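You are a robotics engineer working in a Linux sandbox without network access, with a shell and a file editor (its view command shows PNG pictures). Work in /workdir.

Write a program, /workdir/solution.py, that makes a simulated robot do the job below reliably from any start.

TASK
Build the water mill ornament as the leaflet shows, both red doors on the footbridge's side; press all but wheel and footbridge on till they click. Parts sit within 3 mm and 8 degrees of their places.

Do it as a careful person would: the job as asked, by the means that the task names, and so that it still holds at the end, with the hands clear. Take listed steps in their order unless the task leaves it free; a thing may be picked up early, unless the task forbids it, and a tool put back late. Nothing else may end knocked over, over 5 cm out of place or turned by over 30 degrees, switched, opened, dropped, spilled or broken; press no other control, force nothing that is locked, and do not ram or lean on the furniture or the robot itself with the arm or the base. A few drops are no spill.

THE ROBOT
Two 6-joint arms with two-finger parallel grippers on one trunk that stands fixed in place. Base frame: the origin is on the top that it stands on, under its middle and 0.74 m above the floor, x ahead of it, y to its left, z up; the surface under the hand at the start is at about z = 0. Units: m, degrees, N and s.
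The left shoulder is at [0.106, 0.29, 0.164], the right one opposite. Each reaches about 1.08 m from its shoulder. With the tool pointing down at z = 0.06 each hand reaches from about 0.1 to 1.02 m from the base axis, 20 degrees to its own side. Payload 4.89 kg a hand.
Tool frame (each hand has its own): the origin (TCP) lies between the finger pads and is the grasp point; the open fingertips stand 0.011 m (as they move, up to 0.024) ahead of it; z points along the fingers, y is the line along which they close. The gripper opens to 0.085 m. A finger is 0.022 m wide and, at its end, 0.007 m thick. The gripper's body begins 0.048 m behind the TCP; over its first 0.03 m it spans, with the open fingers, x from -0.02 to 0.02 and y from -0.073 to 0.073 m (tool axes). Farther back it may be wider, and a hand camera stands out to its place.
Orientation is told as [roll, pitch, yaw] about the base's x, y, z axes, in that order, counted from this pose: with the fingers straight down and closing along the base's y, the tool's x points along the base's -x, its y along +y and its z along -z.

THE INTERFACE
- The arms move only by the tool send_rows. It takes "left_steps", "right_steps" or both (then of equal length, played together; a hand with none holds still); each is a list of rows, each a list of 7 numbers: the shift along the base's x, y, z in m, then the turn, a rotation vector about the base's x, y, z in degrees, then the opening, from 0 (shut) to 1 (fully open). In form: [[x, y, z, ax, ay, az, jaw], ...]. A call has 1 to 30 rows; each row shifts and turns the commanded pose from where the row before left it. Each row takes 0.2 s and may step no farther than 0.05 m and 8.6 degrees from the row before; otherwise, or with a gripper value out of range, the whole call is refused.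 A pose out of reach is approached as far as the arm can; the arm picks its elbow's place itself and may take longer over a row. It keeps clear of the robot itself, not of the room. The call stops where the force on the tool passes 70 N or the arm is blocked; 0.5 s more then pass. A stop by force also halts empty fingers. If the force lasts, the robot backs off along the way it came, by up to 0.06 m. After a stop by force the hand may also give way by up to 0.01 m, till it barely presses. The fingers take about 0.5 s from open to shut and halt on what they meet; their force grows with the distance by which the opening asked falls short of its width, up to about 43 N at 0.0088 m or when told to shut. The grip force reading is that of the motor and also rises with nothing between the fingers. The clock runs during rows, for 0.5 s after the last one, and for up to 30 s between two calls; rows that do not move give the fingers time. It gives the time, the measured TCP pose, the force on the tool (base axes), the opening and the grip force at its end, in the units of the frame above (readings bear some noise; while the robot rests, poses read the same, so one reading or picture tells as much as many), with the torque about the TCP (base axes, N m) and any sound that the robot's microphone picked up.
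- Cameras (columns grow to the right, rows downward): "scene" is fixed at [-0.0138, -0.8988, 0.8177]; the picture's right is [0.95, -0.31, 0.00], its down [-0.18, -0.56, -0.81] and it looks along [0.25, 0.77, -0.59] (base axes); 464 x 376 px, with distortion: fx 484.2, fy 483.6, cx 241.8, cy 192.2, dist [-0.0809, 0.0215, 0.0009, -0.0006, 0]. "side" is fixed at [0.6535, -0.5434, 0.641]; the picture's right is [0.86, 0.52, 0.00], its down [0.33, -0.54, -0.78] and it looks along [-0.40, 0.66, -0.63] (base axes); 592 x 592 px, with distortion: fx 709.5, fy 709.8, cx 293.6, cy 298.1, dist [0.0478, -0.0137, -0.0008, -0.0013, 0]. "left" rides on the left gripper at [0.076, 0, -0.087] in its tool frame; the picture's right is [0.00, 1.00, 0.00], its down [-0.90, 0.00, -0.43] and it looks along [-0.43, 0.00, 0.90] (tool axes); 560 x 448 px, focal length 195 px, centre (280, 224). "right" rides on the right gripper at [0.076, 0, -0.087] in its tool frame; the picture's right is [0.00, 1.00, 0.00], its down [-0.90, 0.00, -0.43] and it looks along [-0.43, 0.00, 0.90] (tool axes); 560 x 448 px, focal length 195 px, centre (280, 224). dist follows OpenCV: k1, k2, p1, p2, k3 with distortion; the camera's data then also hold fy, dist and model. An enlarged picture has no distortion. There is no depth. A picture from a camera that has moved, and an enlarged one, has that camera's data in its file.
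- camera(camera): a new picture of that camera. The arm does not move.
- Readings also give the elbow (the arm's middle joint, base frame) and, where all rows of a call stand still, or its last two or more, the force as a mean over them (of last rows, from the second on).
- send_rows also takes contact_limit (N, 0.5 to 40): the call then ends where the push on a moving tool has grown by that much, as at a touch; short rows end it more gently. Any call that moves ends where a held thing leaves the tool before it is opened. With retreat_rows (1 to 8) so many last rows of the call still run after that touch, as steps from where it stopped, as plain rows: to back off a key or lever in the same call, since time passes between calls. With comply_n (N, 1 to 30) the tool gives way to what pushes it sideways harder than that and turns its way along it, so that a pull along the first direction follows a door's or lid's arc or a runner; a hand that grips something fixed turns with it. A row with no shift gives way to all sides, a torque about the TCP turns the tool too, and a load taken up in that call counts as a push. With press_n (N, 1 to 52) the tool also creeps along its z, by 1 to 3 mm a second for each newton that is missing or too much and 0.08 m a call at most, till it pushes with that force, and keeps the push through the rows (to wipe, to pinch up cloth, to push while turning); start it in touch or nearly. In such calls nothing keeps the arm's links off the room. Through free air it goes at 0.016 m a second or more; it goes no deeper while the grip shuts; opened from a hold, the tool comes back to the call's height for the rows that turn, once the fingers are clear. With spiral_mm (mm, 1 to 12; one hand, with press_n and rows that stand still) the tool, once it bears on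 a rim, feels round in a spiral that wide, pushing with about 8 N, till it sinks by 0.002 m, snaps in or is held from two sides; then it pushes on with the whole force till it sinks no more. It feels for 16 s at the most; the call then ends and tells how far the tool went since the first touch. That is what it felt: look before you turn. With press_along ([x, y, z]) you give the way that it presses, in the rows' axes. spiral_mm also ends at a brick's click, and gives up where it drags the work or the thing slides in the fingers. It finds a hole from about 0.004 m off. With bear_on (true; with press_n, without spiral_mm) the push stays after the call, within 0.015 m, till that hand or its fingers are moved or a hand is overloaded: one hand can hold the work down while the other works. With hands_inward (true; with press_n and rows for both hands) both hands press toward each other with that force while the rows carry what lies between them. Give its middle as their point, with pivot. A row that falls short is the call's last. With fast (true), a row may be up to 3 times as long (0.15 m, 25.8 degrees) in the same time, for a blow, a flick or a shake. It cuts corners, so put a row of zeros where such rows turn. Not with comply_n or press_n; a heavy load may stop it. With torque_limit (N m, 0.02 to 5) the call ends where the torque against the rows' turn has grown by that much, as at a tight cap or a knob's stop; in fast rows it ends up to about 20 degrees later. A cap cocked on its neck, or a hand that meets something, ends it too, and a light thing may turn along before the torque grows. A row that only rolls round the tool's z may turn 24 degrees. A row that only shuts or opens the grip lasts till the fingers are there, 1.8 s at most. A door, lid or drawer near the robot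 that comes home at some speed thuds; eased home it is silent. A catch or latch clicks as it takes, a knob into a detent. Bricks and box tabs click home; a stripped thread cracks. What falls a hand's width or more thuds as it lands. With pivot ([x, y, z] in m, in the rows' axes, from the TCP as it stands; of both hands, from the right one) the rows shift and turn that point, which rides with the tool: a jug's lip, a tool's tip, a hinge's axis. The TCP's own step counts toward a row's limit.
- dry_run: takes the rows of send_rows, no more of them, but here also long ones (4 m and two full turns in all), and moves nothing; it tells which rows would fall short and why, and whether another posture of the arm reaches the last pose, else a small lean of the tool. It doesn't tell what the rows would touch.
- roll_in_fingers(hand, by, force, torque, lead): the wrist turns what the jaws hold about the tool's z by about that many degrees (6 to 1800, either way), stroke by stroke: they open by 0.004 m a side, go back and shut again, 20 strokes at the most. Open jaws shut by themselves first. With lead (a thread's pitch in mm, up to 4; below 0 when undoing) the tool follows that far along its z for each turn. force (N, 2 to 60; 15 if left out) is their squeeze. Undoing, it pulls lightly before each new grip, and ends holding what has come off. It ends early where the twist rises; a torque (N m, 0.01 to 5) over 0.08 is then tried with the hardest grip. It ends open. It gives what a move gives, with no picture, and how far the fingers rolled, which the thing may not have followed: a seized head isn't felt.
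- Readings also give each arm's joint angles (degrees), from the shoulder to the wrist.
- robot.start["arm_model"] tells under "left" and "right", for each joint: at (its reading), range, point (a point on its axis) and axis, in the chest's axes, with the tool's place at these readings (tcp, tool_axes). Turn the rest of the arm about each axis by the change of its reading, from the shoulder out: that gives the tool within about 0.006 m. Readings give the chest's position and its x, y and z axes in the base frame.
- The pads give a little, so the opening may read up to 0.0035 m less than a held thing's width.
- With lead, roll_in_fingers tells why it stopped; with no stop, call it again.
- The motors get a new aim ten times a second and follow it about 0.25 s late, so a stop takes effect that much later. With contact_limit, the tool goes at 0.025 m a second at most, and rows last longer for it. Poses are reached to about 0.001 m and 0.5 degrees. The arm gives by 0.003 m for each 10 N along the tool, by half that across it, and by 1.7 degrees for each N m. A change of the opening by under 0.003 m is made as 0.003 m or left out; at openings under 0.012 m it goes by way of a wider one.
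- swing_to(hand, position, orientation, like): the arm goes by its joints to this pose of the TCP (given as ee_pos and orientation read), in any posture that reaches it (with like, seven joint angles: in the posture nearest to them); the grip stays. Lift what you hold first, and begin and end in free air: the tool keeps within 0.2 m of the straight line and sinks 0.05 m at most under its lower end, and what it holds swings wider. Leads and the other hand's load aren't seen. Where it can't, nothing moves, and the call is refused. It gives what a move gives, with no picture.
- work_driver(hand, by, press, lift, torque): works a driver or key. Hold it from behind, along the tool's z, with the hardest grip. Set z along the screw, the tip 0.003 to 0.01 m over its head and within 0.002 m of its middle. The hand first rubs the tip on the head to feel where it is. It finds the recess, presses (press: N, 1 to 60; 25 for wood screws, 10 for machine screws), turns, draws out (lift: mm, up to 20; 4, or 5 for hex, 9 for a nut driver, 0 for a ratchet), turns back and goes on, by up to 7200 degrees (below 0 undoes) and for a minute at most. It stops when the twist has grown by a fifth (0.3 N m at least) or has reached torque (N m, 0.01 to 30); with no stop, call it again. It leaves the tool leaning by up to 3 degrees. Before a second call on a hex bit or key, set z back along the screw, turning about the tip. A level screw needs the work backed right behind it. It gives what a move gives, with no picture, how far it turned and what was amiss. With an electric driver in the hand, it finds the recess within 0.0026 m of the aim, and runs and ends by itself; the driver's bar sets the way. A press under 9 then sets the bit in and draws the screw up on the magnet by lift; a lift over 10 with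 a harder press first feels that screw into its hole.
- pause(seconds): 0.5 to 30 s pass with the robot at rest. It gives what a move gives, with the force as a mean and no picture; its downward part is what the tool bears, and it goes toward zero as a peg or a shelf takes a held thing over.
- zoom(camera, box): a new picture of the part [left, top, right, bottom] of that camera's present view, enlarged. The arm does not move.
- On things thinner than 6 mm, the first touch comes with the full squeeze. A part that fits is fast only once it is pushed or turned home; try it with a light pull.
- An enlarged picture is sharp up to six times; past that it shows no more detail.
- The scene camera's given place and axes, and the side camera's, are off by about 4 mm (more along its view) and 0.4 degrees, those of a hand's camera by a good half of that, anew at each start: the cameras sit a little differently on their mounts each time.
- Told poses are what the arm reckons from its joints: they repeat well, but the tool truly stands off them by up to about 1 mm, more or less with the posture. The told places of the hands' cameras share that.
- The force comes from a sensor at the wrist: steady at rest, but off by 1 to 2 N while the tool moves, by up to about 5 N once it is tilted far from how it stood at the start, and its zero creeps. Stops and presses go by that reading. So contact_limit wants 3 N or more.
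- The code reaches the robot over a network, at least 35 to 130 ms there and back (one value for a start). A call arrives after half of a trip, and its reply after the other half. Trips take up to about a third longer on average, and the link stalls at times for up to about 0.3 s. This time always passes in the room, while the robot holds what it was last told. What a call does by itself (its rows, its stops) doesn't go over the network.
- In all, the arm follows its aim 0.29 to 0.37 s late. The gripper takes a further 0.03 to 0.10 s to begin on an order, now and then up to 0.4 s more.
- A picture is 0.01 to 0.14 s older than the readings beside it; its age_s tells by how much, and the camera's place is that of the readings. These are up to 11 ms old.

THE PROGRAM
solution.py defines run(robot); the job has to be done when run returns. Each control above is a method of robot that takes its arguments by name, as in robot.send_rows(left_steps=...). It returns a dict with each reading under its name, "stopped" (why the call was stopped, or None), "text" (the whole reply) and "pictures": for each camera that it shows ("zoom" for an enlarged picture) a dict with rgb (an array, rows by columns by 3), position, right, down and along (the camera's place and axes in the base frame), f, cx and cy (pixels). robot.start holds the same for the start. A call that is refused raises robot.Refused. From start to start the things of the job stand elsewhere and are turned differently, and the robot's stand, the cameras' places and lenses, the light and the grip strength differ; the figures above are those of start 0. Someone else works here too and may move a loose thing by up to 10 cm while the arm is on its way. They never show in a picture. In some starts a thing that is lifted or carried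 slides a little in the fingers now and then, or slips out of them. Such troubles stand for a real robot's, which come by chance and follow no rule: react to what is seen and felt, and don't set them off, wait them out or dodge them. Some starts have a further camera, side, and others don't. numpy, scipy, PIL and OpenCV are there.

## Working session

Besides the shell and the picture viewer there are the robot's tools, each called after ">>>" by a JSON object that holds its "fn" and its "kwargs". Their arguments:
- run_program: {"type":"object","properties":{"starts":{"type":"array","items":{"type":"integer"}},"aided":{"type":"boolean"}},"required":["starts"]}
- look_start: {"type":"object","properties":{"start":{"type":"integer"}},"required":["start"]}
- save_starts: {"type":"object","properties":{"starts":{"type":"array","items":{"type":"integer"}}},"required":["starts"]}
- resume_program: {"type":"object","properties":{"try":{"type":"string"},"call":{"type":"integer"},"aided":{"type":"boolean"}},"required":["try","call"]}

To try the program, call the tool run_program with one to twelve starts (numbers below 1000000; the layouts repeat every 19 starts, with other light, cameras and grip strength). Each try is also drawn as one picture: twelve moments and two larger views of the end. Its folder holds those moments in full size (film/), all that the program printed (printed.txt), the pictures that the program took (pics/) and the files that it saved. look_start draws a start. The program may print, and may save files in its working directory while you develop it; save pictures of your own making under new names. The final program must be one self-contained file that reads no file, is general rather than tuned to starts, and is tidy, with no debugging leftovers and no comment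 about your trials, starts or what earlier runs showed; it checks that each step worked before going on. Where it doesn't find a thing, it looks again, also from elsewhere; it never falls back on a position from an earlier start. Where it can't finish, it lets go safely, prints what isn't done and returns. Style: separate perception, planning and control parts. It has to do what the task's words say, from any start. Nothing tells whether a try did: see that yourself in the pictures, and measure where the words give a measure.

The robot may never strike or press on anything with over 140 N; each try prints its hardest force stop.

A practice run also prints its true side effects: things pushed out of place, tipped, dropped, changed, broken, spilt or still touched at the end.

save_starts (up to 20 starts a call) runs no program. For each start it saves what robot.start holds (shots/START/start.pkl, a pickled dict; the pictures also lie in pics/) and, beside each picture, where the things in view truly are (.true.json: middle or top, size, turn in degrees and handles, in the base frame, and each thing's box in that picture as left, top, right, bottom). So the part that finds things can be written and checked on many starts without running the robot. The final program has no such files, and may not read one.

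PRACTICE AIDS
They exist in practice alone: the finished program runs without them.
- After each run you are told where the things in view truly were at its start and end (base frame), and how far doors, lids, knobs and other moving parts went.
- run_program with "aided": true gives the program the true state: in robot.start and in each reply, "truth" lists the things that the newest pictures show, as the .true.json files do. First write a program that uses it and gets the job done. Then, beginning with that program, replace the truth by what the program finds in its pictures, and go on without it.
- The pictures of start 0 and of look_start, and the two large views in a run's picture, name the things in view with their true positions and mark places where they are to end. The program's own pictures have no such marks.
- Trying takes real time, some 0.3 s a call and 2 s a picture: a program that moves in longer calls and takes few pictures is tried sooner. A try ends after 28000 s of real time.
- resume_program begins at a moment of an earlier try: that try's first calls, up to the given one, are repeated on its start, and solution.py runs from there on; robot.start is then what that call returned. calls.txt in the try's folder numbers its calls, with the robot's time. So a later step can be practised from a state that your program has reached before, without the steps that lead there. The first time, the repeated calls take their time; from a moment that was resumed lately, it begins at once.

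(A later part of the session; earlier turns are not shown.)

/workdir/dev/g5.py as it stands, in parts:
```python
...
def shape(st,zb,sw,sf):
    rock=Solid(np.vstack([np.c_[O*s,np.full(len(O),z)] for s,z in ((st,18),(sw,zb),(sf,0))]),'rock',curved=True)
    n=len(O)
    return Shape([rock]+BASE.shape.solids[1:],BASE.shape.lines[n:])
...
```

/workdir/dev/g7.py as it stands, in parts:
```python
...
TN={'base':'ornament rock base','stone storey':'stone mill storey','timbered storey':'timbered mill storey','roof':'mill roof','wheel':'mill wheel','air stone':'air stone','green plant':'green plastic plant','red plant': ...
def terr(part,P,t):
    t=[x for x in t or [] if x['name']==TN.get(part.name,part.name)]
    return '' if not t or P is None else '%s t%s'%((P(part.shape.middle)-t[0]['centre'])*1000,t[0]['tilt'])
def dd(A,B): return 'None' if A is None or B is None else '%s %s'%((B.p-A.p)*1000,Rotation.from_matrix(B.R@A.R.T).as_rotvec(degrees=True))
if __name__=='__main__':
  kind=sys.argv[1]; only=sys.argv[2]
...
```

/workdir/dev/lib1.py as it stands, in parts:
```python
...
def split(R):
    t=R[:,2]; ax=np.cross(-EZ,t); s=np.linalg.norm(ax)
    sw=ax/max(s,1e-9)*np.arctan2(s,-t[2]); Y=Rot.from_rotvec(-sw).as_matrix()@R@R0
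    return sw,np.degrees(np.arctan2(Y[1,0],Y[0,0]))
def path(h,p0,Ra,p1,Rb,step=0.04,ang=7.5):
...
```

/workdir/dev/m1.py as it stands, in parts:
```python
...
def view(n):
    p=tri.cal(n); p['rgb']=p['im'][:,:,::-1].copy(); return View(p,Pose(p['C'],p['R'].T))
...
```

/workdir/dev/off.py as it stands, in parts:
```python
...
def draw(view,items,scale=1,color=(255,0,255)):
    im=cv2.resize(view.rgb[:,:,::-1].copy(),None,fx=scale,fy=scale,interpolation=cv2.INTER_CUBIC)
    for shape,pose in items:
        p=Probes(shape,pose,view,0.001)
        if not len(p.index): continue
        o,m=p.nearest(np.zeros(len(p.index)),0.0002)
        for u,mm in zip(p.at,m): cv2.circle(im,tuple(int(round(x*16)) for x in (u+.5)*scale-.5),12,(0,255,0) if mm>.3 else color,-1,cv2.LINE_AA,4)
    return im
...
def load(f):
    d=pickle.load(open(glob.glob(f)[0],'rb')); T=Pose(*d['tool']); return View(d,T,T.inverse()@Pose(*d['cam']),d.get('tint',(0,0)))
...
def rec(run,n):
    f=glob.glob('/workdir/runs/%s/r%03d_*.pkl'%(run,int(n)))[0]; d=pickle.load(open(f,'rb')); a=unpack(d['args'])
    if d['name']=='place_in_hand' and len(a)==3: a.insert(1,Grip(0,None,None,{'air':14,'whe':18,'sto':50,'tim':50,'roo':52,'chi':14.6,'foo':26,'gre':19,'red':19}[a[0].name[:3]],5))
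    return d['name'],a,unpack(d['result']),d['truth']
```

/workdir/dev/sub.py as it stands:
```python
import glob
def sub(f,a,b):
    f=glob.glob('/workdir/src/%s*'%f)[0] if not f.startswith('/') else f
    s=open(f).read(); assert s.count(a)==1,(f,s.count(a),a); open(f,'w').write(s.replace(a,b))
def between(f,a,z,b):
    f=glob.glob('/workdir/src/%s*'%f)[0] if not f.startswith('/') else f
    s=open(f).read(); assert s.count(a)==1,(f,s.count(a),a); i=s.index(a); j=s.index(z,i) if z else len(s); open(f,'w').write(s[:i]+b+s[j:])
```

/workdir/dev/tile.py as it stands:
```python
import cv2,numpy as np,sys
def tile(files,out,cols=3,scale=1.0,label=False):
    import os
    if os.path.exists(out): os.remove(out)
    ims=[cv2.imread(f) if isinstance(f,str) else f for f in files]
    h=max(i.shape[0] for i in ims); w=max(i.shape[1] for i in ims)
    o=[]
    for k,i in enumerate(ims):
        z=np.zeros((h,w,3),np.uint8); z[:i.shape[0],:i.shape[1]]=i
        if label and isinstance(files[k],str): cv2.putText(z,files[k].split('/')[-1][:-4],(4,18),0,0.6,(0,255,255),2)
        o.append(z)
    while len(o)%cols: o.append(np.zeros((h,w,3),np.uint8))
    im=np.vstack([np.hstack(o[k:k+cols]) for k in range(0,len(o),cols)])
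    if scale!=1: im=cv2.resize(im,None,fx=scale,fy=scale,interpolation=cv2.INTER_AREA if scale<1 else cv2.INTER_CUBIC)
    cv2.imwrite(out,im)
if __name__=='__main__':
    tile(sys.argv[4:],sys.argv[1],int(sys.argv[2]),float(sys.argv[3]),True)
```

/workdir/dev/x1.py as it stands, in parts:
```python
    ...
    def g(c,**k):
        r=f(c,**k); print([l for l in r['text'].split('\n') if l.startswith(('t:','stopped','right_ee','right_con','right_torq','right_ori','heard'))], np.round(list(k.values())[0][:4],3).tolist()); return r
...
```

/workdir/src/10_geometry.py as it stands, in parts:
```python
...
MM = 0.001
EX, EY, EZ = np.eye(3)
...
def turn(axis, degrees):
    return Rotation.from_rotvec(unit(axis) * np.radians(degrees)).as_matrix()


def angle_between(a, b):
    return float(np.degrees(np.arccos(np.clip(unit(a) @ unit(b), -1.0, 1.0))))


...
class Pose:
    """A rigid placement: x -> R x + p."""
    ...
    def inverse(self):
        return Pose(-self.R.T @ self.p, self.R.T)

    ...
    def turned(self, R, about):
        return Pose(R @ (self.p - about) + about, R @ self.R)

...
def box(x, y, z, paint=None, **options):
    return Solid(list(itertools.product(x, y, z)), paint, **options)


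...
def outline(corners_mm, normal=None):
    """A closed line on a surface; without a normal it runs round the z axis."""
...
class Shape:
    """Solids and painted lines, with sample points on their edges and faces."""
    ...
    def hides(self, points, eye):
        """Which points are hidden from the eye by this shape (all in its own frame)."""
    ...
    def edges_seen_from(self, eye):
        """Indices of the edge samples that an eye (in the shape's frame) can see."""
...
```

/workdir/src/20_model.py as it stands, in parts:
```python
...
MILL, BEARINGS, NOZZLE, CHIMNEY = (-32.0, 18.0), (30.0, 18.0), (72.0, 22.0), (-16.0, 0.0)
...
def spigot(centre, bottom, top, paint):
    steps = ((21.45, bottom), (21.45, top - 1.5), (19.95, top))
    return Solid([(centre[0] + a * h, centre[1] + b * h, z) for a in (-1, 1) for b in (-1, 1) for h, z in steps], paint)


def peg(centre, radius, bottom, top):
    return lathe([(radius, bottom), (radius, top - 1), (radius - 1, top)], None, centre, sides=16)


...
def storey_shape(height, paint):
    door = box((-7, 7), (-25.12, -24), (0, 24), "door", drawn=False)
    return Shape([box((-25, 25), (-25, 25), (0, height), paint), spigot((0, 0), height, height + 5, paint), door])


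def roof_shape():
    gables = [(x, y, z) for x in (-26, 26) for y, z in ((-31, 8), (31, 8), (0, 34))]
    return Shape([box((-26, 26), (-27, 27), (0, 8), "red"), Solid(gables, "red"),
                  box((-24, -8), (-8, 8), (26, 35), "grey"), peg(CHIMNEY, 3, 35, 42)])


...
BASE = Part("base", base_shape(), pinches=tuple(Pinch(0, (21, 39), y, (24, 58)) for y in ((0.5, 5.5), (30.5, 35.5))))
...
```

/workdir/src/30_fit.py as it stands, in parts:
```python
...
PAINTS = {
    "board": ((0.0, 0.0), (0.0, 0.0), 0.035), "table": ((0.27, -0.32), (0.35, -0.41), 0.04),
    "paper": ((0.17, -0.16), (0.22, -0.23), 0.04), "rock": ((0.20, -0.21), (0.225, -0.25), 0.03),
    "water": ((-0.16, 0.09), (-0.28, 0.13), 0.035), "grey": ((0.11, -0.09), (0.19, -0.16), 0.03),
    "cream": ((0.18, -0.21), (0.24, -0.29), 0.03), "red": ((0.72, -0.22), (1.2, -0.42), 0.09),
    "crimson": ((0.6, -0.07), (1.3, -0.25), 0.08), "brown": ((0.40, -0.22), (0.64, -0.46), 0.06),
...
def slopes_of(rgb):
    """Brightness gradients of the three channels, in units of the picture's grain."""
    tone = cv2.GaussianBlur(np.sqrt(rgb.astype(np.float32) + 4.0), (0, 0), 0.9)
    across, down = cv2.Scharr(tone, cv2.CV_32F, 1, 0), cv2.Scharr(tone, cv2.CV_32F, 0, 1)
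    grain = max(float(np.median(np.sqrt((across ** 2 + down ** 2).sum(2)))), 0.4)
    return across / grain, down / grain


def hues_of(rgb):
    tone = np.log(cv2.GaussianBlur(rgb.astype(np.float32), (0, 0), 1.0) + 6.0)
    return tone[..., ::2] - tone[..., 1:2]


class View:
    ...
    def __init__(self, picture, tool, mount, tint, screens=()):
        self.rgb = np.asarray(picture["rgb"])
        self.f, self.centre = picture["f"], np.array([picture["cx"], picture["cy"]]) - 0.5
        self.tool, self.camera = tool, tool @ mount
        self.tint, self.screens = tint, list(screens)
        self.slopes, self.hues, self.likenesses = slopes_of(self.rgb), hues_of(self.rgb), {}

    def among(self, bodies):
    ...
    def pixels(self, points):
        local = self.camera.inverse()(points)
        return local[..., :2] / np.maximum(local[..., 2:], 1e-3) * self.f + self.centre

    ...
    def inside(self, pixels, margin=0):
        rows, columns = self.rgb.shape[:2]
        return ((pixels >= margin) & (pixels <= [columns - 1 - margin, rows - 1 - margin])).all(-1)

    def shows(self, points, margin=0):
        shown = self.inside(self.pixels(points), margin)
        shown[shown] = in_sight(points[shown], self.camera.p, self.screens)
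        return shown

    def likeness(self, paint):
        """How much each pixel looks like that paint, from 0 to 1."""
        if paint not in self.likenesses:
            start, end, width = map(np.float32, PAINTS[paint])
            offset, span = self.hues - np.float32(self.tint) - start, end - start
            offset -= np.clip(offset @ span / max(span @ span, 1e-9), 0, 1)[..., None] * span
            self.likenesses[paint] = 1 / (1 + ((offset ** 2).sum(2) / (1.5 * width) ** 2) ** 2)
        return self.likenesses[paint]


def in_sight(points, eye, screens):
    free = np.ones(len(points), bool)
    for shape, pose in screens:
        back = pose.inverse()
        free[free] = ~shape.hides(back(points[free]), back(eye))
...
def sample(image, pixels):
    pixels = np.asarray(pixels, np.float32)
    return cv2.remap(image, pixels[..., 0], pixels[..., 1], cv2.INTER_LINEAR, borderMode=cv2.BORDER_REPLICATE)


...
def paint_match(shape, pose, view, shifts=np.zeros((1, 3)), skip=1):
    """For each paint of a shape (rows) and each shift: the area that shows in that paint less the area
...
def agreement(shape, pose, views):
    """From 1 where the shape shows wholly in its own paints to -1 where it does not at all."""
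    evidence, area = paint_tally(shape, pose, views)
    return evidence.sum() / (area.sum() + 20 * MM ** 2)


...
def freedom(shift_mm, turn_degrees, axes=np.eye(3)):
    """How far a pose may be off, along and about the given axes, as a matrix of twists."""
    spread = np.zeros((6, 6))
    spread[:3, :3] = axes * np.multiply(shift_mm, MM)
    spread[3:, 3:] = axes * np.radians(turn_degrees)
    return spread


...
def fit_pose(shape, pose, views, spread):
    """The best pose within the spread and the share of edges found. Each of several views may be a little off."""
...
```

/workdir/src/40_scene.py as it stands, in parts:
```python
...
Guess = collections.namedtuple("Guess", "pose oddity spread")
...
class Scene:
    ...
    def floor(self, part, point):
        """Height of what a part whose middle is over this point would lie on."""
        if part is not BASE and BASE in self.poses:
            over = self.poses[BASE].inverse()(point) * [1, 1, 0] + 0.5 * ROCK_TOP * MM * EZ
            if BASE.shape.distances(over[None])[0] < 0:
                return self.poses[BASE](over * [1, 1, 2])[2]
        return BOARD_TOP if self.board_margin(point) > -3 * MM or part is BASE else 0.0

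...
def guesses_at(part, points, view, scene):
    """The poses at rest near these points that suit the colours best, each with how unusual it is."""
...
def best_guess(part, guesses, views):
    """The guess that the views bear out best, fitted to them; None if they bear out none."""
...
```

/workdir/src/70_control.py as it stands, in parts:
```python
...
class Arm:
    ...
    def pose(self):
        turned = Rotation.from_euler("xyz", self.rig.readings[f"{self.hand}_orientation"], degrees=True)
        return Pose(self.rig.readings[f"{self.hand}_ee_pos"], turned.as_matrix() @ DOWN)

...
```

View /workdir/view/a.png

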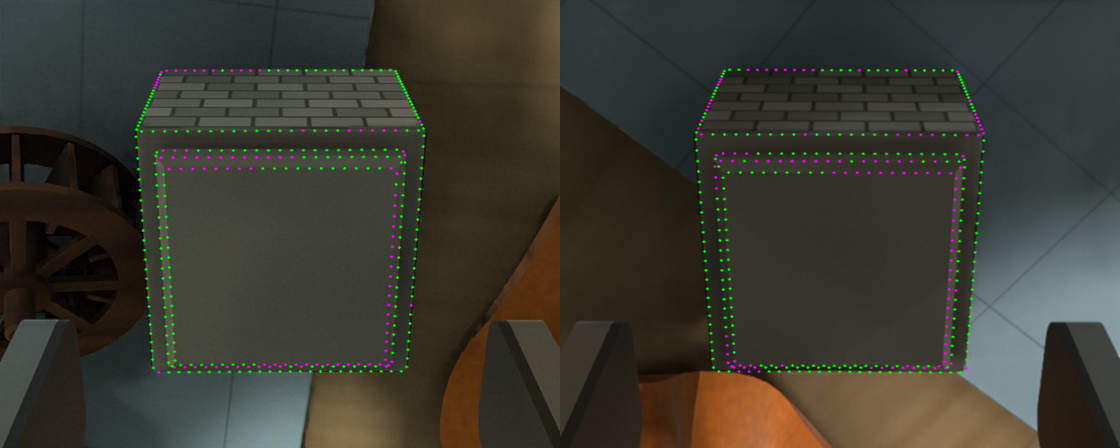

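```bash
cd /workdir/dev; cat > hues.py <<'E'
from g7 import *
rows=[]
for f in sorted(glob.glob('/workdir/runs/01[6789]_*/r*.pkl')):
    kind=os.path.basename(f)[5:-4]
    if kind not in('identify','pinpoint'): continue
    run=f.split('/')[-2]; k,a,r,t=rec(run,os.path.basename(f)[1:4]); part=a[0]
    P=r[0] if k=='identify' else (r or a[1]); views=a[1] if k=='identify' else [a[2]]
    tt=[x for x in t or [] if x['name']==TN.get(part.name,part.name)]
    if P is None or not tt or np.linalg.norm(P(part.shape.middle)-tt[0]['centre'])>(0.006 if part is BASE else 0.003): continue
    for v in views:
        sw=part.shape.swatches; eye=P.inverse()(v.camera.p); s=eye-sw.points; c=(s*sw.normals).sum(1)/np.linalg.norm(s,axis=1)
        i=np.flatnonzero(c>0.3); i=i[~part.shape.hides(sw.points[i],eye)]; i=i[v.shows(P(sw.points[i]))]
        h=v.hues[::4,::4].reshape(-1,2)-v.tint; near=np.linalg.norm(h,axis=1)<0.1
        loc=np.median(h[near],0) if near.mean()>0.04 else np.zeros(2)
        for paint in part.shape.paints:
            j=i[sw.paints[i]==paint]
            if len(j)<6: continue
            px=v.pixels(P(sw.points[j]))[None]
            rows.append((paint,part.name,run,k,*(np.median(sample(v.hues,px)[0],0)-v.tint),*loc,np.median(sample(v.rgb,px)[0][:,1]),sample(v.likeness(paint),px).mean()))
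pickle.dump(rows,open('hues.pkl','wb'))
E
OMP_NUM_THREADS=1 timeout 560 python3 hues.py; cat > hues2.py <<'E'
from off import *
rows=pickle.load(open('hues.pkl','rb'))
cols={'rock':(0,200,200),'water':(255,200,0),'grey':(200,200,200),'cream':(0,255,0),'red':(0,0,255),'crimson':(200,0,255),'brown':(30,80,160),'ochre':(0,180,255),'orange':(0,120,255),'blue':(255,80,0),'green':(0,160,0),'door':(255,0,255)}
ims=[]
for loc in (0,1):
    im=np.zeros((700,700,3),np.uint8); xy=lambda a,b:(int((a+0.15)*1200),int((0.15-b)*1200))
    for p,(s,e,w) in PAINTS.items(): cv2.line(im,xy(*s),xy(*e),cols.get(p,(120,120,120)),1); cv2.putText(im,p,xy(*e),0,.5,cols.get(p,(120,120,120)))
    for r in rows: cv2.circle(im,xy(r[4]-loc*r[6],r[5]-loc*r[7]),2,cols[r[0]],-1)
    ims.append(im)
cv2.imwrite('/workdir/view/a.png',np.hstack(ims))
for p in cols:
    x=np.array([r[4:] for r in rows if r[0]==p]); print(p,len(x),'lik pct',np.percentile(x[:,5],[1,5,25,50]).round(2),'a',np.percentile(x[:,0],[2,50,98]).round(2),'b',np.percentile(x[:,1],[2,50,98]).round(2))
E
python3 hues2.py
```

```text
rock 97 lik pct [0.71 0.74 0.8  0.84] a [0.18 0.2  0.21] b [-0.25 -0.23 -0.22]
water 84 lik pct [0.28 0.39 0.61 0.74] a [-0.32 -0.26 -0.2 ] b [0.1  0.12 0.14]
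grey 132 lik pct [0.33 0.54 0.84 0.94] a [0.14 0.17 0.19] b [-0.21 -0.16 -0.13]
cream 36 lik pct [0.7  0.82 0.91 0.96] a [0.19 0.21 0.22] b [-0.29 -0.26 -0.24]
red 42 lik pct [0.94 0.95 0.96 0.97] a [0.9  0.98 1.06] b [-0.35 -0.31 -0.27]
crimson 31 lik pct [0.69 0.82 0.9  0.92] a [0.86 1.05 1.17] b [-0.25 -0.2  -0.12]
brown 51 lik pct [0.74 0.76 0.84 0.88] a [0.46 0.51 0.54] b [-0.41 -0.35 -0.31]
ochre 31 lik pct [0.74 0.83 0.86 0.89] a [0.38 0.41 0.43] b [-0.63 -0.55 -0.49]
orange 27 lik pct [0.84 0.84 0.91 0.93] a [0.57 0.65 0.67] b [-0.7  -0.68 -0.59]
blue 175 lik pct [0.72 0.79 0.86 0.91] a [-0.44 -0.38 -0.35] b [0.25 0.27 0.32]
green 63 lik pct [0.74 0.82 0.89 0.91] a [-0.45 -0.38 -0.33] b [-0.97 -0.83 -0.6 ]
door 2 lik pct [0.89 0.9  0.91 0.93] a [0.75 0.82 0.89] b [-0.22 -0.22 -0.22]
```

View /workdir/view/a.png

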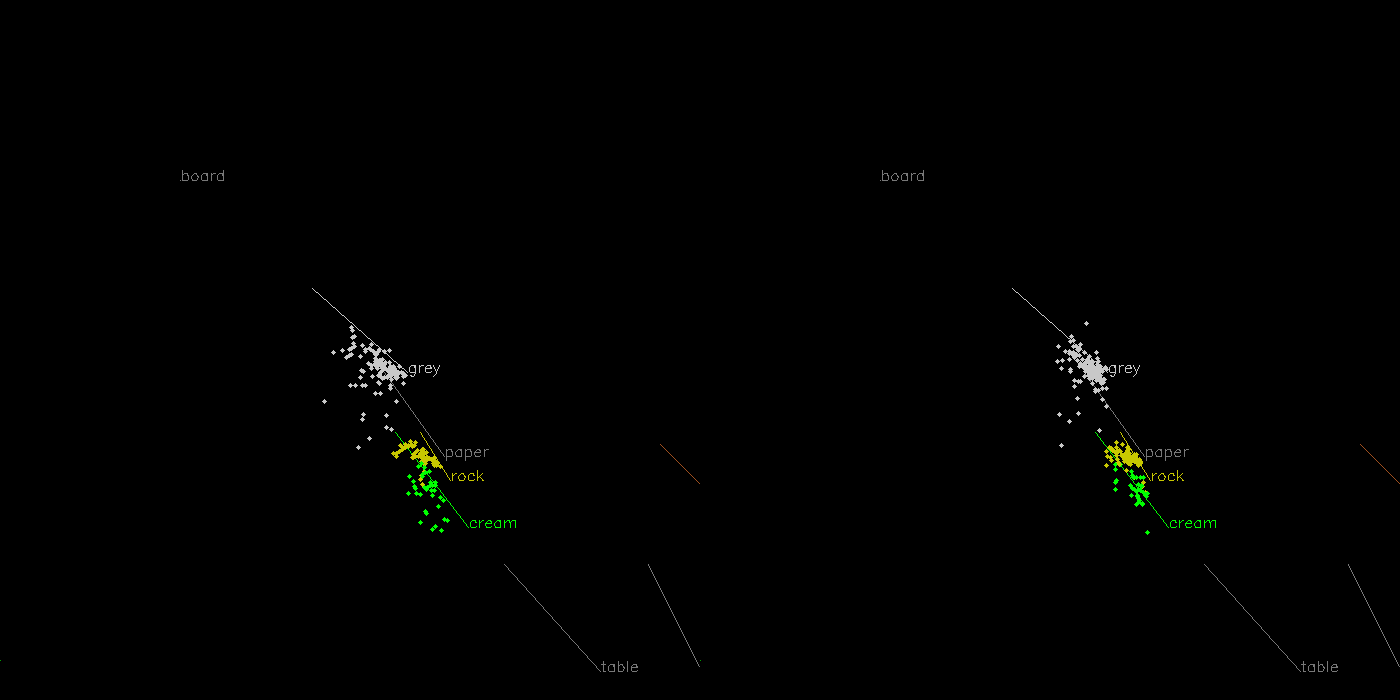

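```bash
cd /workdir/dev; python3 - <<'E'
from sub import *
sub('30','"water": ((-0.16, 0.09), (-0.28, 0.13), 0.035), "grey": ((0.11, -0.09), (0.19, -0.16), 0.03),','"water": ((-0.16, 0.09), (-0.31, 0.14), 0.035), "grey": ((0.13, -0.11), (0.17, -0.18), 0.032),')
sub('30','"cream": ((0.18, -0.21), (0.24, -0.29), 0.03)','"cream": ((0.19, -0.23), (0.22, -0.29), 0.03)')
E
cat > h4.py <<'E'
from off import *
ims=[]
for f in sorted(glob.glob('/workdir/runs/019_*/r*_dropped.pkl')):
    run=f.split('/')[-2]; n=os.path.basename(f)[1:4]; k,a,r,t=rec(run,n)
    for v in a[1][:1]:
        im=v.rgb[:,:,::-1].copy(); cv2.putText(im,'%s %s n%d'%(run[-2:],n,len(a[1])),(4,30),0,1,(0,255,255),2); ims.append(im)
tile(ims,'/workdir/view/a.png',5,0.5)
E
python3 h4.py
```

```text
(no output)
```

View /workdir/view/a.png

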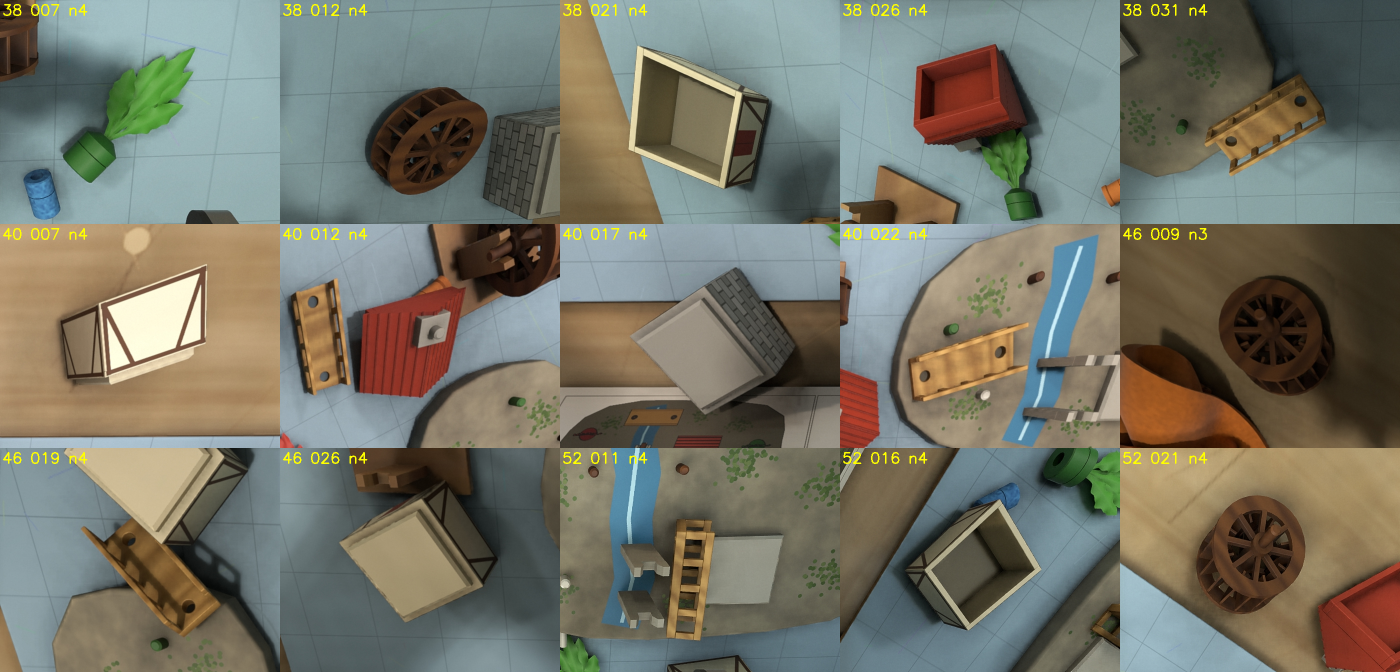

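```bash
cd /workdir/dev; python3 - <<'E'
from sub import *
sub('20','''def peg(centre''','''def hollow():
    """The opening underneath that takes a spigot."""
    return outline([(-21.8, -21.8, 0), (21.8, -21.8, 0), (21.8, 21.8, 0), (-21.8, 21.8, 0)], -EZ)


def peg(centre''')
sub('20','''    return Shape([box((-25, 25), (-25, 25), (0, height), paint), spigot((0, 0), height, height + 5, paint), door])''',
'''    walls = box((-25, 25), (-25, 25), (0, height), paint)
    return Shape([walls, spigot((0, 0), height, height + 5, paint), door], hollow())''')
sub('20','''peg(CHIMNEY, 3, 35, 42)])''','''peg(CHIMNEY, 3, 35, 42)], hollow())''')
E
cat > anyhow.py <<'E'
from g7 import *
FLIPS=[np.eye(3),turn(EX,180)]+[turn(a,s) for a in (EX,EY) for s in (90,-90)]
LEANING=freedom(2.5,7)
def guesses_anyhow(part, middle, views, N=200, K=6):
    shape, rng = part.shape, np.random.default_rng(0)
    cube = np.array(list(itertools.product(np.linspace(-1, 1, 7), repeat=3)))
    def shifted(pose, reach):
        evidence = sum(paint_match(shape, pose, view, reach * cube, skip=5)[0].sum(0) for view in views)
        return evidence.max(), pose.shifted(reach * cube[evidence.argmax()])
    def climbed(found):
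        for scatter in (14, 8, 4):
            turnings = Rotation.from_rotvec(scatter * rng.standard_normal((12, 3)), degrees=True).as_matrix()
            for R in turnings:
                found = max(found, shifted(found[1].turned(R, found[1](shape.middle)), 0.4 * scatter * MM), key=first)
        return found
    found = [shifted(Pose(middle - R @ shape.middle, R), 0.018) for R in Rotation.random(N, 0).as_matrix()]
    leaders=sorted(map(climbed,sorted(found, key=first, reverse=True)[:K]),key=first,reverse=True)
    flips=[shifted(leaders[0][1]@Pose().turned(f,shape.middle),4*MM) for f in FLIPS[1:]]
    return [Guess(p,0.0,LEANING) for e,p in leaders+flips if e>0.6*leaders[0][0]]
def samples():
    for f in sorted(glob.glob('/workdir/runs/0*/r*_dropped.pkl'))+['/workdir/runs/018_start1/r034_']:
        run=f.split('/')[-2]; n=os.path.basename(f)[1:4]; k,a,r,t=rec(run,n); yield run,n,a,t
def report(part,g,views,t):
    if g is None: return 'None'
    P,sh=fit_pose(part.shape,g.pose,views,freedom(.3,.5))
    return 'sh%.2f ag%.2f %s/%.0f'%(sh,agreement(part.shape,P,views),terr(part,P,t),angle_between(P.R[:,2],EZ))
if __name__=='__main__':
    ims=[]
    for run,n,(part,views,sc),t in samples():
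        views=views[:int(sys.argv[1])]; known=sc.poses[part]; mid=known(part.shape.middle); mid[2]=sc.floor(part,mid)+min(part.shape.high-part.shape.low)/2
        t0=time.time(); g0=best_guess(part,guesses_at(part,[mid],views[0],sc),views); t1=time.time()
        gs=guesses_anyhow(part,mid+0.006*EZ,views); t2=time.time(); g1=best_guess(part,gs,views)
        print(run[-2:],n,part.name[:6],'|',report(part,g0,views,t),'|',report(part,g1,views,t),len(gs),'%.1f %.1f %.1f'%(t1-t0,t2-t1,time.time()-t2),flush=True)
        ims.append(draw(views[0],[(part.shape,g1.pose)] if g1 else []))
    tile(ims,'/workdir/view/a.png',4,0.6)
E
OMP_NUM_THREADS=1 timeout 570 python3 anyhow.py 2
```

```text
38 007 green  | sh0.48 ag0.79 [-0.5 -1.2  0.5] t98/98 | sh0.35 ag0.78 [-0.5 -1.   0.9] t98/98 7 0.6 1.8 1.1
38 012 wheel | None | sh0.10 ag0.43 [-21.  -12.6 -30.1] t68/95 10 1.0 1.7 1.8
38 021 timber | None | None 8 0.6 1.3 1.2
38 026 roof | sh0.18 ag0.71 [ 1.9 -1.2  0.3] t135/132 | sh0.29 ag0.64 [ 1.1 -0.1  1. ] t135/135 7 0.9 1.6 1.9
38 031 footbr | sh0.54 ag0.73 [ 0.  -0.  -1.5] t0/0 | sh0.54 ag0.74 [-0.  -0.  -1.6] t0/0 8 1.1 1.6 2.8
40 007 timber | None | None 6 0.2 1.4 0.8
40 012 roof | sh0.13 ag0.57 [-1.9  1.7 -6.8] t17/1 | sh0.38 ag0.86 [ 0.4 -0.3 -0.7] t17/17 6 0.7 1.6 1.2
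40 017 stone  | sh0.19 ag0.61 [ 4.1 -3.4 -6.3] t10/3 | sh0.23 ag0.69 [-0.9  2.6 -3.2] t10/165 11 0.6 1.5 2.1
40 022 footbr | sh0.46 ag0.82 [-0.3 -0.4 -0.9] t0/0 | sh0.46 ag0.82 [-0.3 -0.3 -1. ] t0/0 5 1.1 1.9 1.3Traceback (most recent call last):
  File "/workdir/dev/anyhow.py", line 31, in <module>
    t0=time.time(); g0=best_guess(part,guesses_at(part,[mid],views[0],sc),views); t1=time.time()
                                                             ~~~~~^^^
IndexError: list index out of range
```

```bash
cd /workdir/dev; python3 - <<'E'
from sub import *
sub('30','''self.slopes, self.hues, self.likenesses = slopes_of(self.rgb), hues_of(self.rgb), {}''','''self.slopes, self.hues, self.likenesses = slopes_of(self.rgb), hues_of(self.rgb), {}
        self.glare = cv2.blur(self.rgb[..., :2], (3, 3)).max(2) > 248''')
sub('30','''            self.likenesses[paint] = 1 / (1 + ((offset ** 2).sum(2) / (1.5 * width) ** 2) ** 2)
''','''            offset[self.glare & (offset[..., 0] < 0), 0] *= 0.2
            offset[self.glare & (offset[..., 1] > 0), 1] *= 0.2
            self.likenesses[paint] = 1 / (1 + ((offset ** 2).sum(2) / (1.5 * width) ** 2) ** 2)
''')
sub('30','''"""How much each pixel looks like that paint, from 0 to 1."""''','''"""How much each pixel looks like that paint, from 0 to 1. Glare makes any paint look paler."""''')
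E
cat > h5.py <<'E'
from off import *
ims=[]
for run,n,p in (('019_start38',21,'cream'),('019_start40',7,'cream'),('019_start52',16,'cream'),('019_start40',17,'grey'),('018_start1',34,'grey')):
    k,a,r,t=rec(run,n)
    for v in a[1][:2]:
        ims+=[v.rgb[:,:,::-1].copy(),cv2.cvtColor(np.uint8(255*v.likeness(p)),cv2.COLOR_GRAY2BGR)]
    if p=='cream':
        v=a[1][0]; h=(v.hues-v.tint)[cv2.erode(np.uint8(v.rgb[...,1]<0.45*np.median(v.rgb[...,1])),np.ones((3,3)))>0]; print(len(h),np.percentile(h,[10,50,90],axis=0).T if len(h) else '')
tile(ims,'/workdir/view/a.png',4,0.55)
E
python3 h5.py
```

```text
6535 [[-0.0038  0.2712  0.8068]
 [-0.4219 -0.1902 -0.0341]]
1089 [[ 0.3536  0.47    0.517 ]
 [-0.4502 -0.4191 -0.3723]]
12634 [[-0.3615  0.1406  0.3852]
 [-0.5502 -0.3913 -0.0577]]
```

View /workdir/view/a.png

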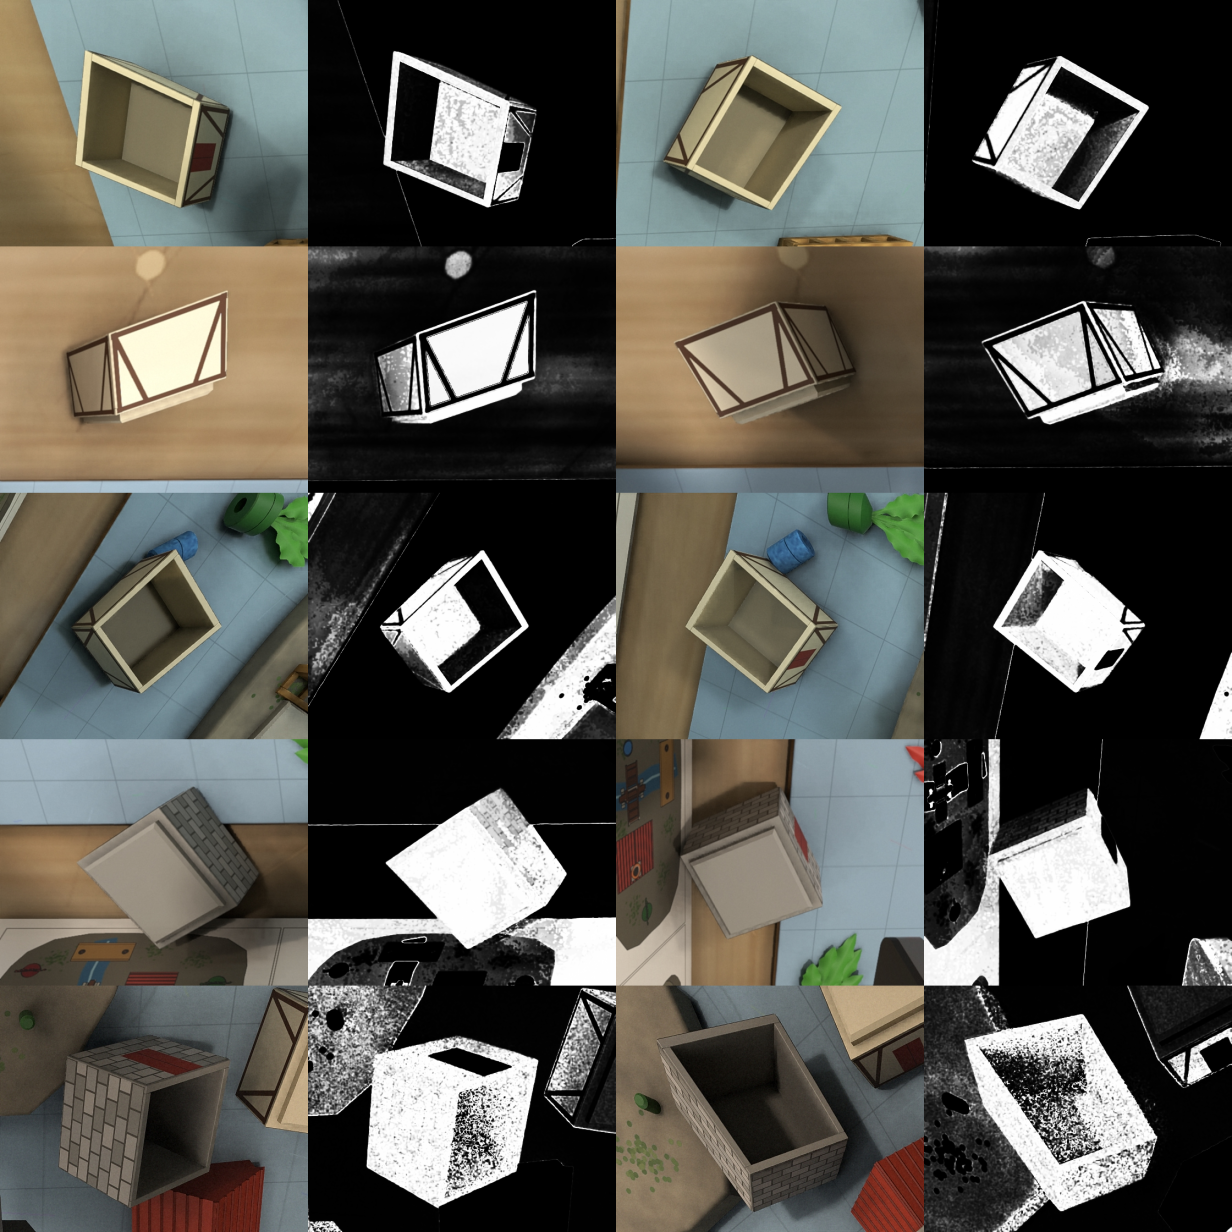

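```bash
cd /workdir/dev; cat > ../src/35_anyhow.py <<'E'
# ---------------------------------------------------------------------------
# Perception: the search for a shape in any attitude
# ---------------------------------------------------------------------------

BEARINGS_ALL_ROUND = Rotation.random(400, 0).apply(EZ)
FLIPS = Rotation.create_group("O")


@functools.lru_cache(maxsize=None)
def aspects(shape):
    """For each bearing all round: some of the edge samples and of the swatches that show from there."""
    rng, swatches, edges, faces = np.random.default_rng(0), shape.swatches, [], []
    draw = lambda index, weights, count: index[np.searchsorted(np.cumsum(weights) / weights.sum(), rng.random(count))]
    for bearing in BEARINGS_ALL_ROUND:
        eye = shape.middle + 0.3 * bearing
        shown = shape.edges_seen_from(eye)
        edges.append(draw(shown, shape.edges.weights[shown], 64))
        shown = np.flatnonzero((swatches.normals @ bearing > 0) & (swatches.paints == shape.solids[0].paint))
        shown = shown[~shape.hides(swatches.points[shown], eye)]
        faces.append(draw(shown, swatches.normals[shown] @ bearing, 32))
    return np.array(edges), np.array(faces)


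def edge_maps(view, blur):
    """For eight directions: how clear an edge runs that way within `blur` pixels, less the clutter round about."""
    (across, down), maps = view.slopes, []
    disc = cv2.getStructuringElement(cv2.MORPH_ELLIPSE, (int(blur) | 1,) * 2)
    for angle in np.arange(8, dtype=np.float32) * np.pi / 8:
        crossing = np.linalg.norm(down * np.cos(angle) - across * np.sin(angle), axis=2)
        running = np.linalg.norm(across * np.cos(angle) + down * np.sin(angle), axis=2)
        clear = np.maximum(crossing - 2 * running - 1.5, 0)
        near = cv2.GaussianBlur(cv2.dilate(clear / (clear + 4), disc), (0, 0), blur / 2)
        maps.append(near - 0.5 * cv2.blur(near, (int(8 * blur),) * 2))
    return np.array(maps)


def rough_merits(shape, attitudes, middles, view, maps):
    """How well the edges and colours of a view bear out each of many poses."""
    R, (edges, faces) = attitudes.as_matrix(), aspects(shape)
    aspect = (attitudes.inv().apply(view.camera.p - middles) @ BEARINGS_ALL_ROUND.T).argmax(1)
    pixels = lambda points: view.pixels((points - shape.middle) @ R.transpose(0, 2, 1) + middles[:, None])
    points = shape.edges.points[edges[aspect]]
    at = pixels(points)
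    along = pixels(points + MM * shape.edges.tangents[edges[aspect]]) - at
    direction = np.rint(np.arctan2(along[..., 1], along[..., 0]) * 8 / np.pi).astype(int) % 8
    column, row = np.clip(np.rint(at).astype(int), 0, np.subtract(maps.shape[:0:-1], 1)).transpose(2, 0, 1)
    paint = sample(view.paint_or_ground(shape.solids[0].paint), pixels(shape.swatches.points[faces[aspect]]))
    return (maps[direction, row, column] * view.inside(at)).mean(1) + 0.4 * paint.mean(1)


def search_anyhow(shape, middle, views):
    """The best few poses in any attitude with their middle near that point, by many climbs from random starts."""
    rng = np.random.default_rng(0)
    attitudes, middles = Rotation.random(4000, rng), middle + 0.008 * rng.standard_normal((4000, 3))
    for coarseness, climbers in ((0.1, 250), (0.06, 120), (0.04, 60), (0.025, 30)):
        step = coarseness * shape.radius
        maps = [edge_maps(view, step * view.f / np.linalg.norm(middle - view.camera.p)) for view in views]
        merit = lambda *poses: sum(rough_merits(shape, *poses, *pair) for pair in zip(views, maps))
        order = np.argsort(-merit(attitudes, middles))[:climbers]
        attitudes = Rotation.concatenate([attitudes[order]] + [attitudes[k] * FLIPS for k in order[:2]])
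        middles = np.vstack([middles[order], np.repeat(middles[order[:2]], len(FLIPS), 0)])
        count = len(middles)
        for scatter in (1.0, 0.8, 0.6, 0.45, 0.3):
            twists = scatter * rng.standard_normal((16, count, 6)) * (np.arange(16) > 0)[:, None, None]
            twists, index = twists.reshape(-1, 6), np.tile(np.arange(count), 16)
            attitudes = Rotation.from_rotvec(1.6 * coarseness * twists[:, 3:]) * attitudes[index]
            middles = middles[index] + 0.8 * step * twists[:, :3]
            best = merit(attitudes, middles).reshape(16, count).argmax(0) * count + np.arange(count)
            attitudes, middles = attitudes[best], middles[best]
    order = np.argsort(-merit(attitudes, middles))
    return [Pose(at - R @ shape.middle, R) for R, at in zip(attitudes[order].as_matrix(), middles[order])]
E
python3 - <<'E'
from sub import *
sub('30','''        return self.likenesses[paint]

''','''        return self.likenesses[paint]

    def paint_or_ground(self, paint):
        """From 1 where a pixel looks like that paint to -1 where it looks like the board or the table."""
        return self.likeness(paint) - np.maximum(self.likeness("board"), self.likeness("table"))

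''')
E
cat > anyhow.py <<'E'
from g7 import *
def samples(only=''):
    for f in sorted(glob.glob('/workdir/runs/0*/r*_dropped.pkl'))+['/workdir/runs/018_start1/r034_']:
        run=f.split('/')[-2]; n=os.path.basename(f)[1:4]; k,a,r,t=rec(run,n)
        if len(a[1])>1 and only in a[0].name+run: yield run,n,a,t
def report(part,P,views,t):
    P,sh=fit_pose(part.shape,P,views,freedom(1.2,2.5))
    return (sh,'sh%.2f ag%.2f %s/%.0f'%(sh,agreement(part.shape,P,views),terr(part,P,t),angle_between(P.R[:,2],EZ)),P)
def distinct(part,poses,count):
    out=[]
    for P in poses:
        if not any(angle_between(P.R[2],a@s@sp@Q.R[2])<12 for Q in out for a in part.alike[:4 if len(part.alike)==4 else 1] for s in part.same for sp in part.spins) : out.append(P)
    return out[:count]
if __name__=='__main__':
    ims=[]
    for run,n,(part,views,sc),t in samples(*sys.argv[2:]):
        views=views[:int(sys.argv[1])]; known=sc.poses[part]; mid=known(part.shape.middle)
        tt=[x for x in t if x['name']==TN.get(part.name,part.name)]
        if np.linalg.norm(mid-tt[0]['centre'])>0.02: mid=np.array(tt[0]['centre'])+(0.004,0.004,0)
        mid[2]=sc.floor(part,mid)+min(part.shape.high-part.shape.low)/2
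        t1=time.time(); gs=search_anyhow(part.shape,mid+0.004*EZ,views); t2=time.time()
        rs=[report(part,P,views,t) for P in distinct(part,gs,3)]
        print(run[-2:],n,part.name[:6],'|',' | '.join(r[1] for r in rs),'%.1f %.1f'%(t2-t1,time.time()-t2),flush=True)
        ims.append(draw(views[0],[(part.shape,max(rs,key=first)[2])]))
    tile(ims,'/workdir/view/a.png',4,0.6)
E
OMP_NUM_THREADS=1 timeout 570 python3 anyhow.py 2
```

```text
38 007 green  | sh0.49 ag0.77 [ 0.  -0.9 -0.4] t98/99 | sh0.47 ag0.79 [-0.1 -0.7  0.7] t98/98 | sh0.49 ag0.81 [-0.5 -1.3  0. ] t98/98 3.9 0.4
38 012 wheel | sh0.18 ag0.26 [-11.3  -7.    2.6] t68/72 | sh0.11 ag0.47 [-11.2  -9.2  -1.5] t68/40 | sh0.11 ag0.48 [-10.9 -10.5  -3.3] t68/58 4.3 0.7
38 021 timber | sh0.52 ag0.20 [-0.4 -0.4 -1.3] t180/180 | sh0.30 ag0.12 [-0.3 -0.3  3.3] t180/1 | sh0.32 ag0.18 [-1.5 -1.7 -7.1] t180/83 3.8 0.5
38 026 roof | sh0.41 ag0.78 [ 0.8 -0.3 -0.8] t135/135 | sh0.40 ag0.77 [ 0.8 -0.3 -0.8] t135/135 | sh0.32 ag0.65 [ 0.9  0.2 -0.1] t135/136 4.0 0.8
38 031 footbr | sh0.54 ag0.73 [ 0.1 -0.1 -1.5] t0/0 | sh0.37 ag0.60 [ 0.1 -0.1 -1.4] t0/179 | sh0.27 ag0.54 [-0.6  0.9 -6. ] t0/162 4.5 0.8
40 007 timber | sh0.47 ag0.30 [-0.4 -0.2 -0.5] t90/90 | sh0.27 ag0.34 [-1.6  1.2  1.6] t90/92 | sh0.20 ag0.03 [-4.8 -2.4  0.1] t90/20 3.3 0.5
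40 012 roof | sh0.38 ag0.86 [ 0.4 -0.3 -0.7] t17/17 | sh0.12 ag0.69 [ -9.2   0.1 -24.8] t17/112 | sh0.28 ag0.54 [ 0.5 -0.3 -1. ] t17/17 3.2 0.6
40 017 stone  | sh0.55 ag0.71 [-0.1  0.4  0.1] t10/11 | sh0.42 ag0.64 [-1.1  0.5 -4.8] t10/169 | sh0.21 ag0.68 [-2.1 -2.  -0.8] t10/102 3.8 0.6
40 022 footbr | sh0.33 ag0.72 [-1.1  4.9 -8.3] t0/146 | sh0.27 ag0.70 [  0.4   4.2 -23.5] t0/161 | sh0.46 ag0.82 [-0.2 -0.3 -1.1] t0/0 3.8 0.6
46 009 wheel | sh0.44 ag0.10 [-0.   0.2 -0.4] t82/65 | sh0.07 ag0.14 [-2.1 -1.2 -1.1] t82/168 | sh0.06 ag0.08 [ 0.1 -0.1  1.2] t82/30 3.9 0.7
46 019 footbr | sh0.39 ag0.77 [-0.  -0.6  0.1] t29/29 | sh0.33 ag0.46 [ 0.4 -0.9 -1.7] t29/145 | sh0.24 ag0.51 [  5.6  -2.8 -12. ] t29/146 3.5 0.7
46 026 timber | sh0.60 ag0.78 [ 0.  -0.  -0.8] t6/6 | sh0.46 ag0.78 [-0.5 -0.1 -5.9] t6/174 | sh0.20 ag0.77 [-1.6  0.6  2.1] t6/104 3.4 0.5
52 011 footbr | sh0.46 ag0.80 [ 1.   0.3 -0.2] t74/74 | sh0.38 ag0.61 [1.1 0.6 0.7] t74/104 | sh0.19 ag0.34 [4.6 2.5 0.5] t74/110 3.4 0.7
52 016 timber | sh0.58 ag0.37 [ 0.5  0.1 -0.5] t180/180 | sh0.35 ag0.37 [ 0.5 -0.1  3.8] t180/0 | sh0.20 ag0.22 [ 1.1  1.1 -1.4] t180/106 3.1 0.6
52 021 wheel | sh0.51 ag0.62 [ 0.6  0.9 -0.5] t112/109 | sh0.08 ag0.49 [0.1 0.7 2. ] t112/159 3.2 0.4
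t1 034 stone  | sh0.44 ag0.56 [ 0.8  0.4 -0.7] t143/144 | sh0.29 ag0.48 [1.  2.9 3. ] t143/36 | sh0.21 ag0.41 [-1.3  1.1 -2. ] t143/124 3.3 0.6
```

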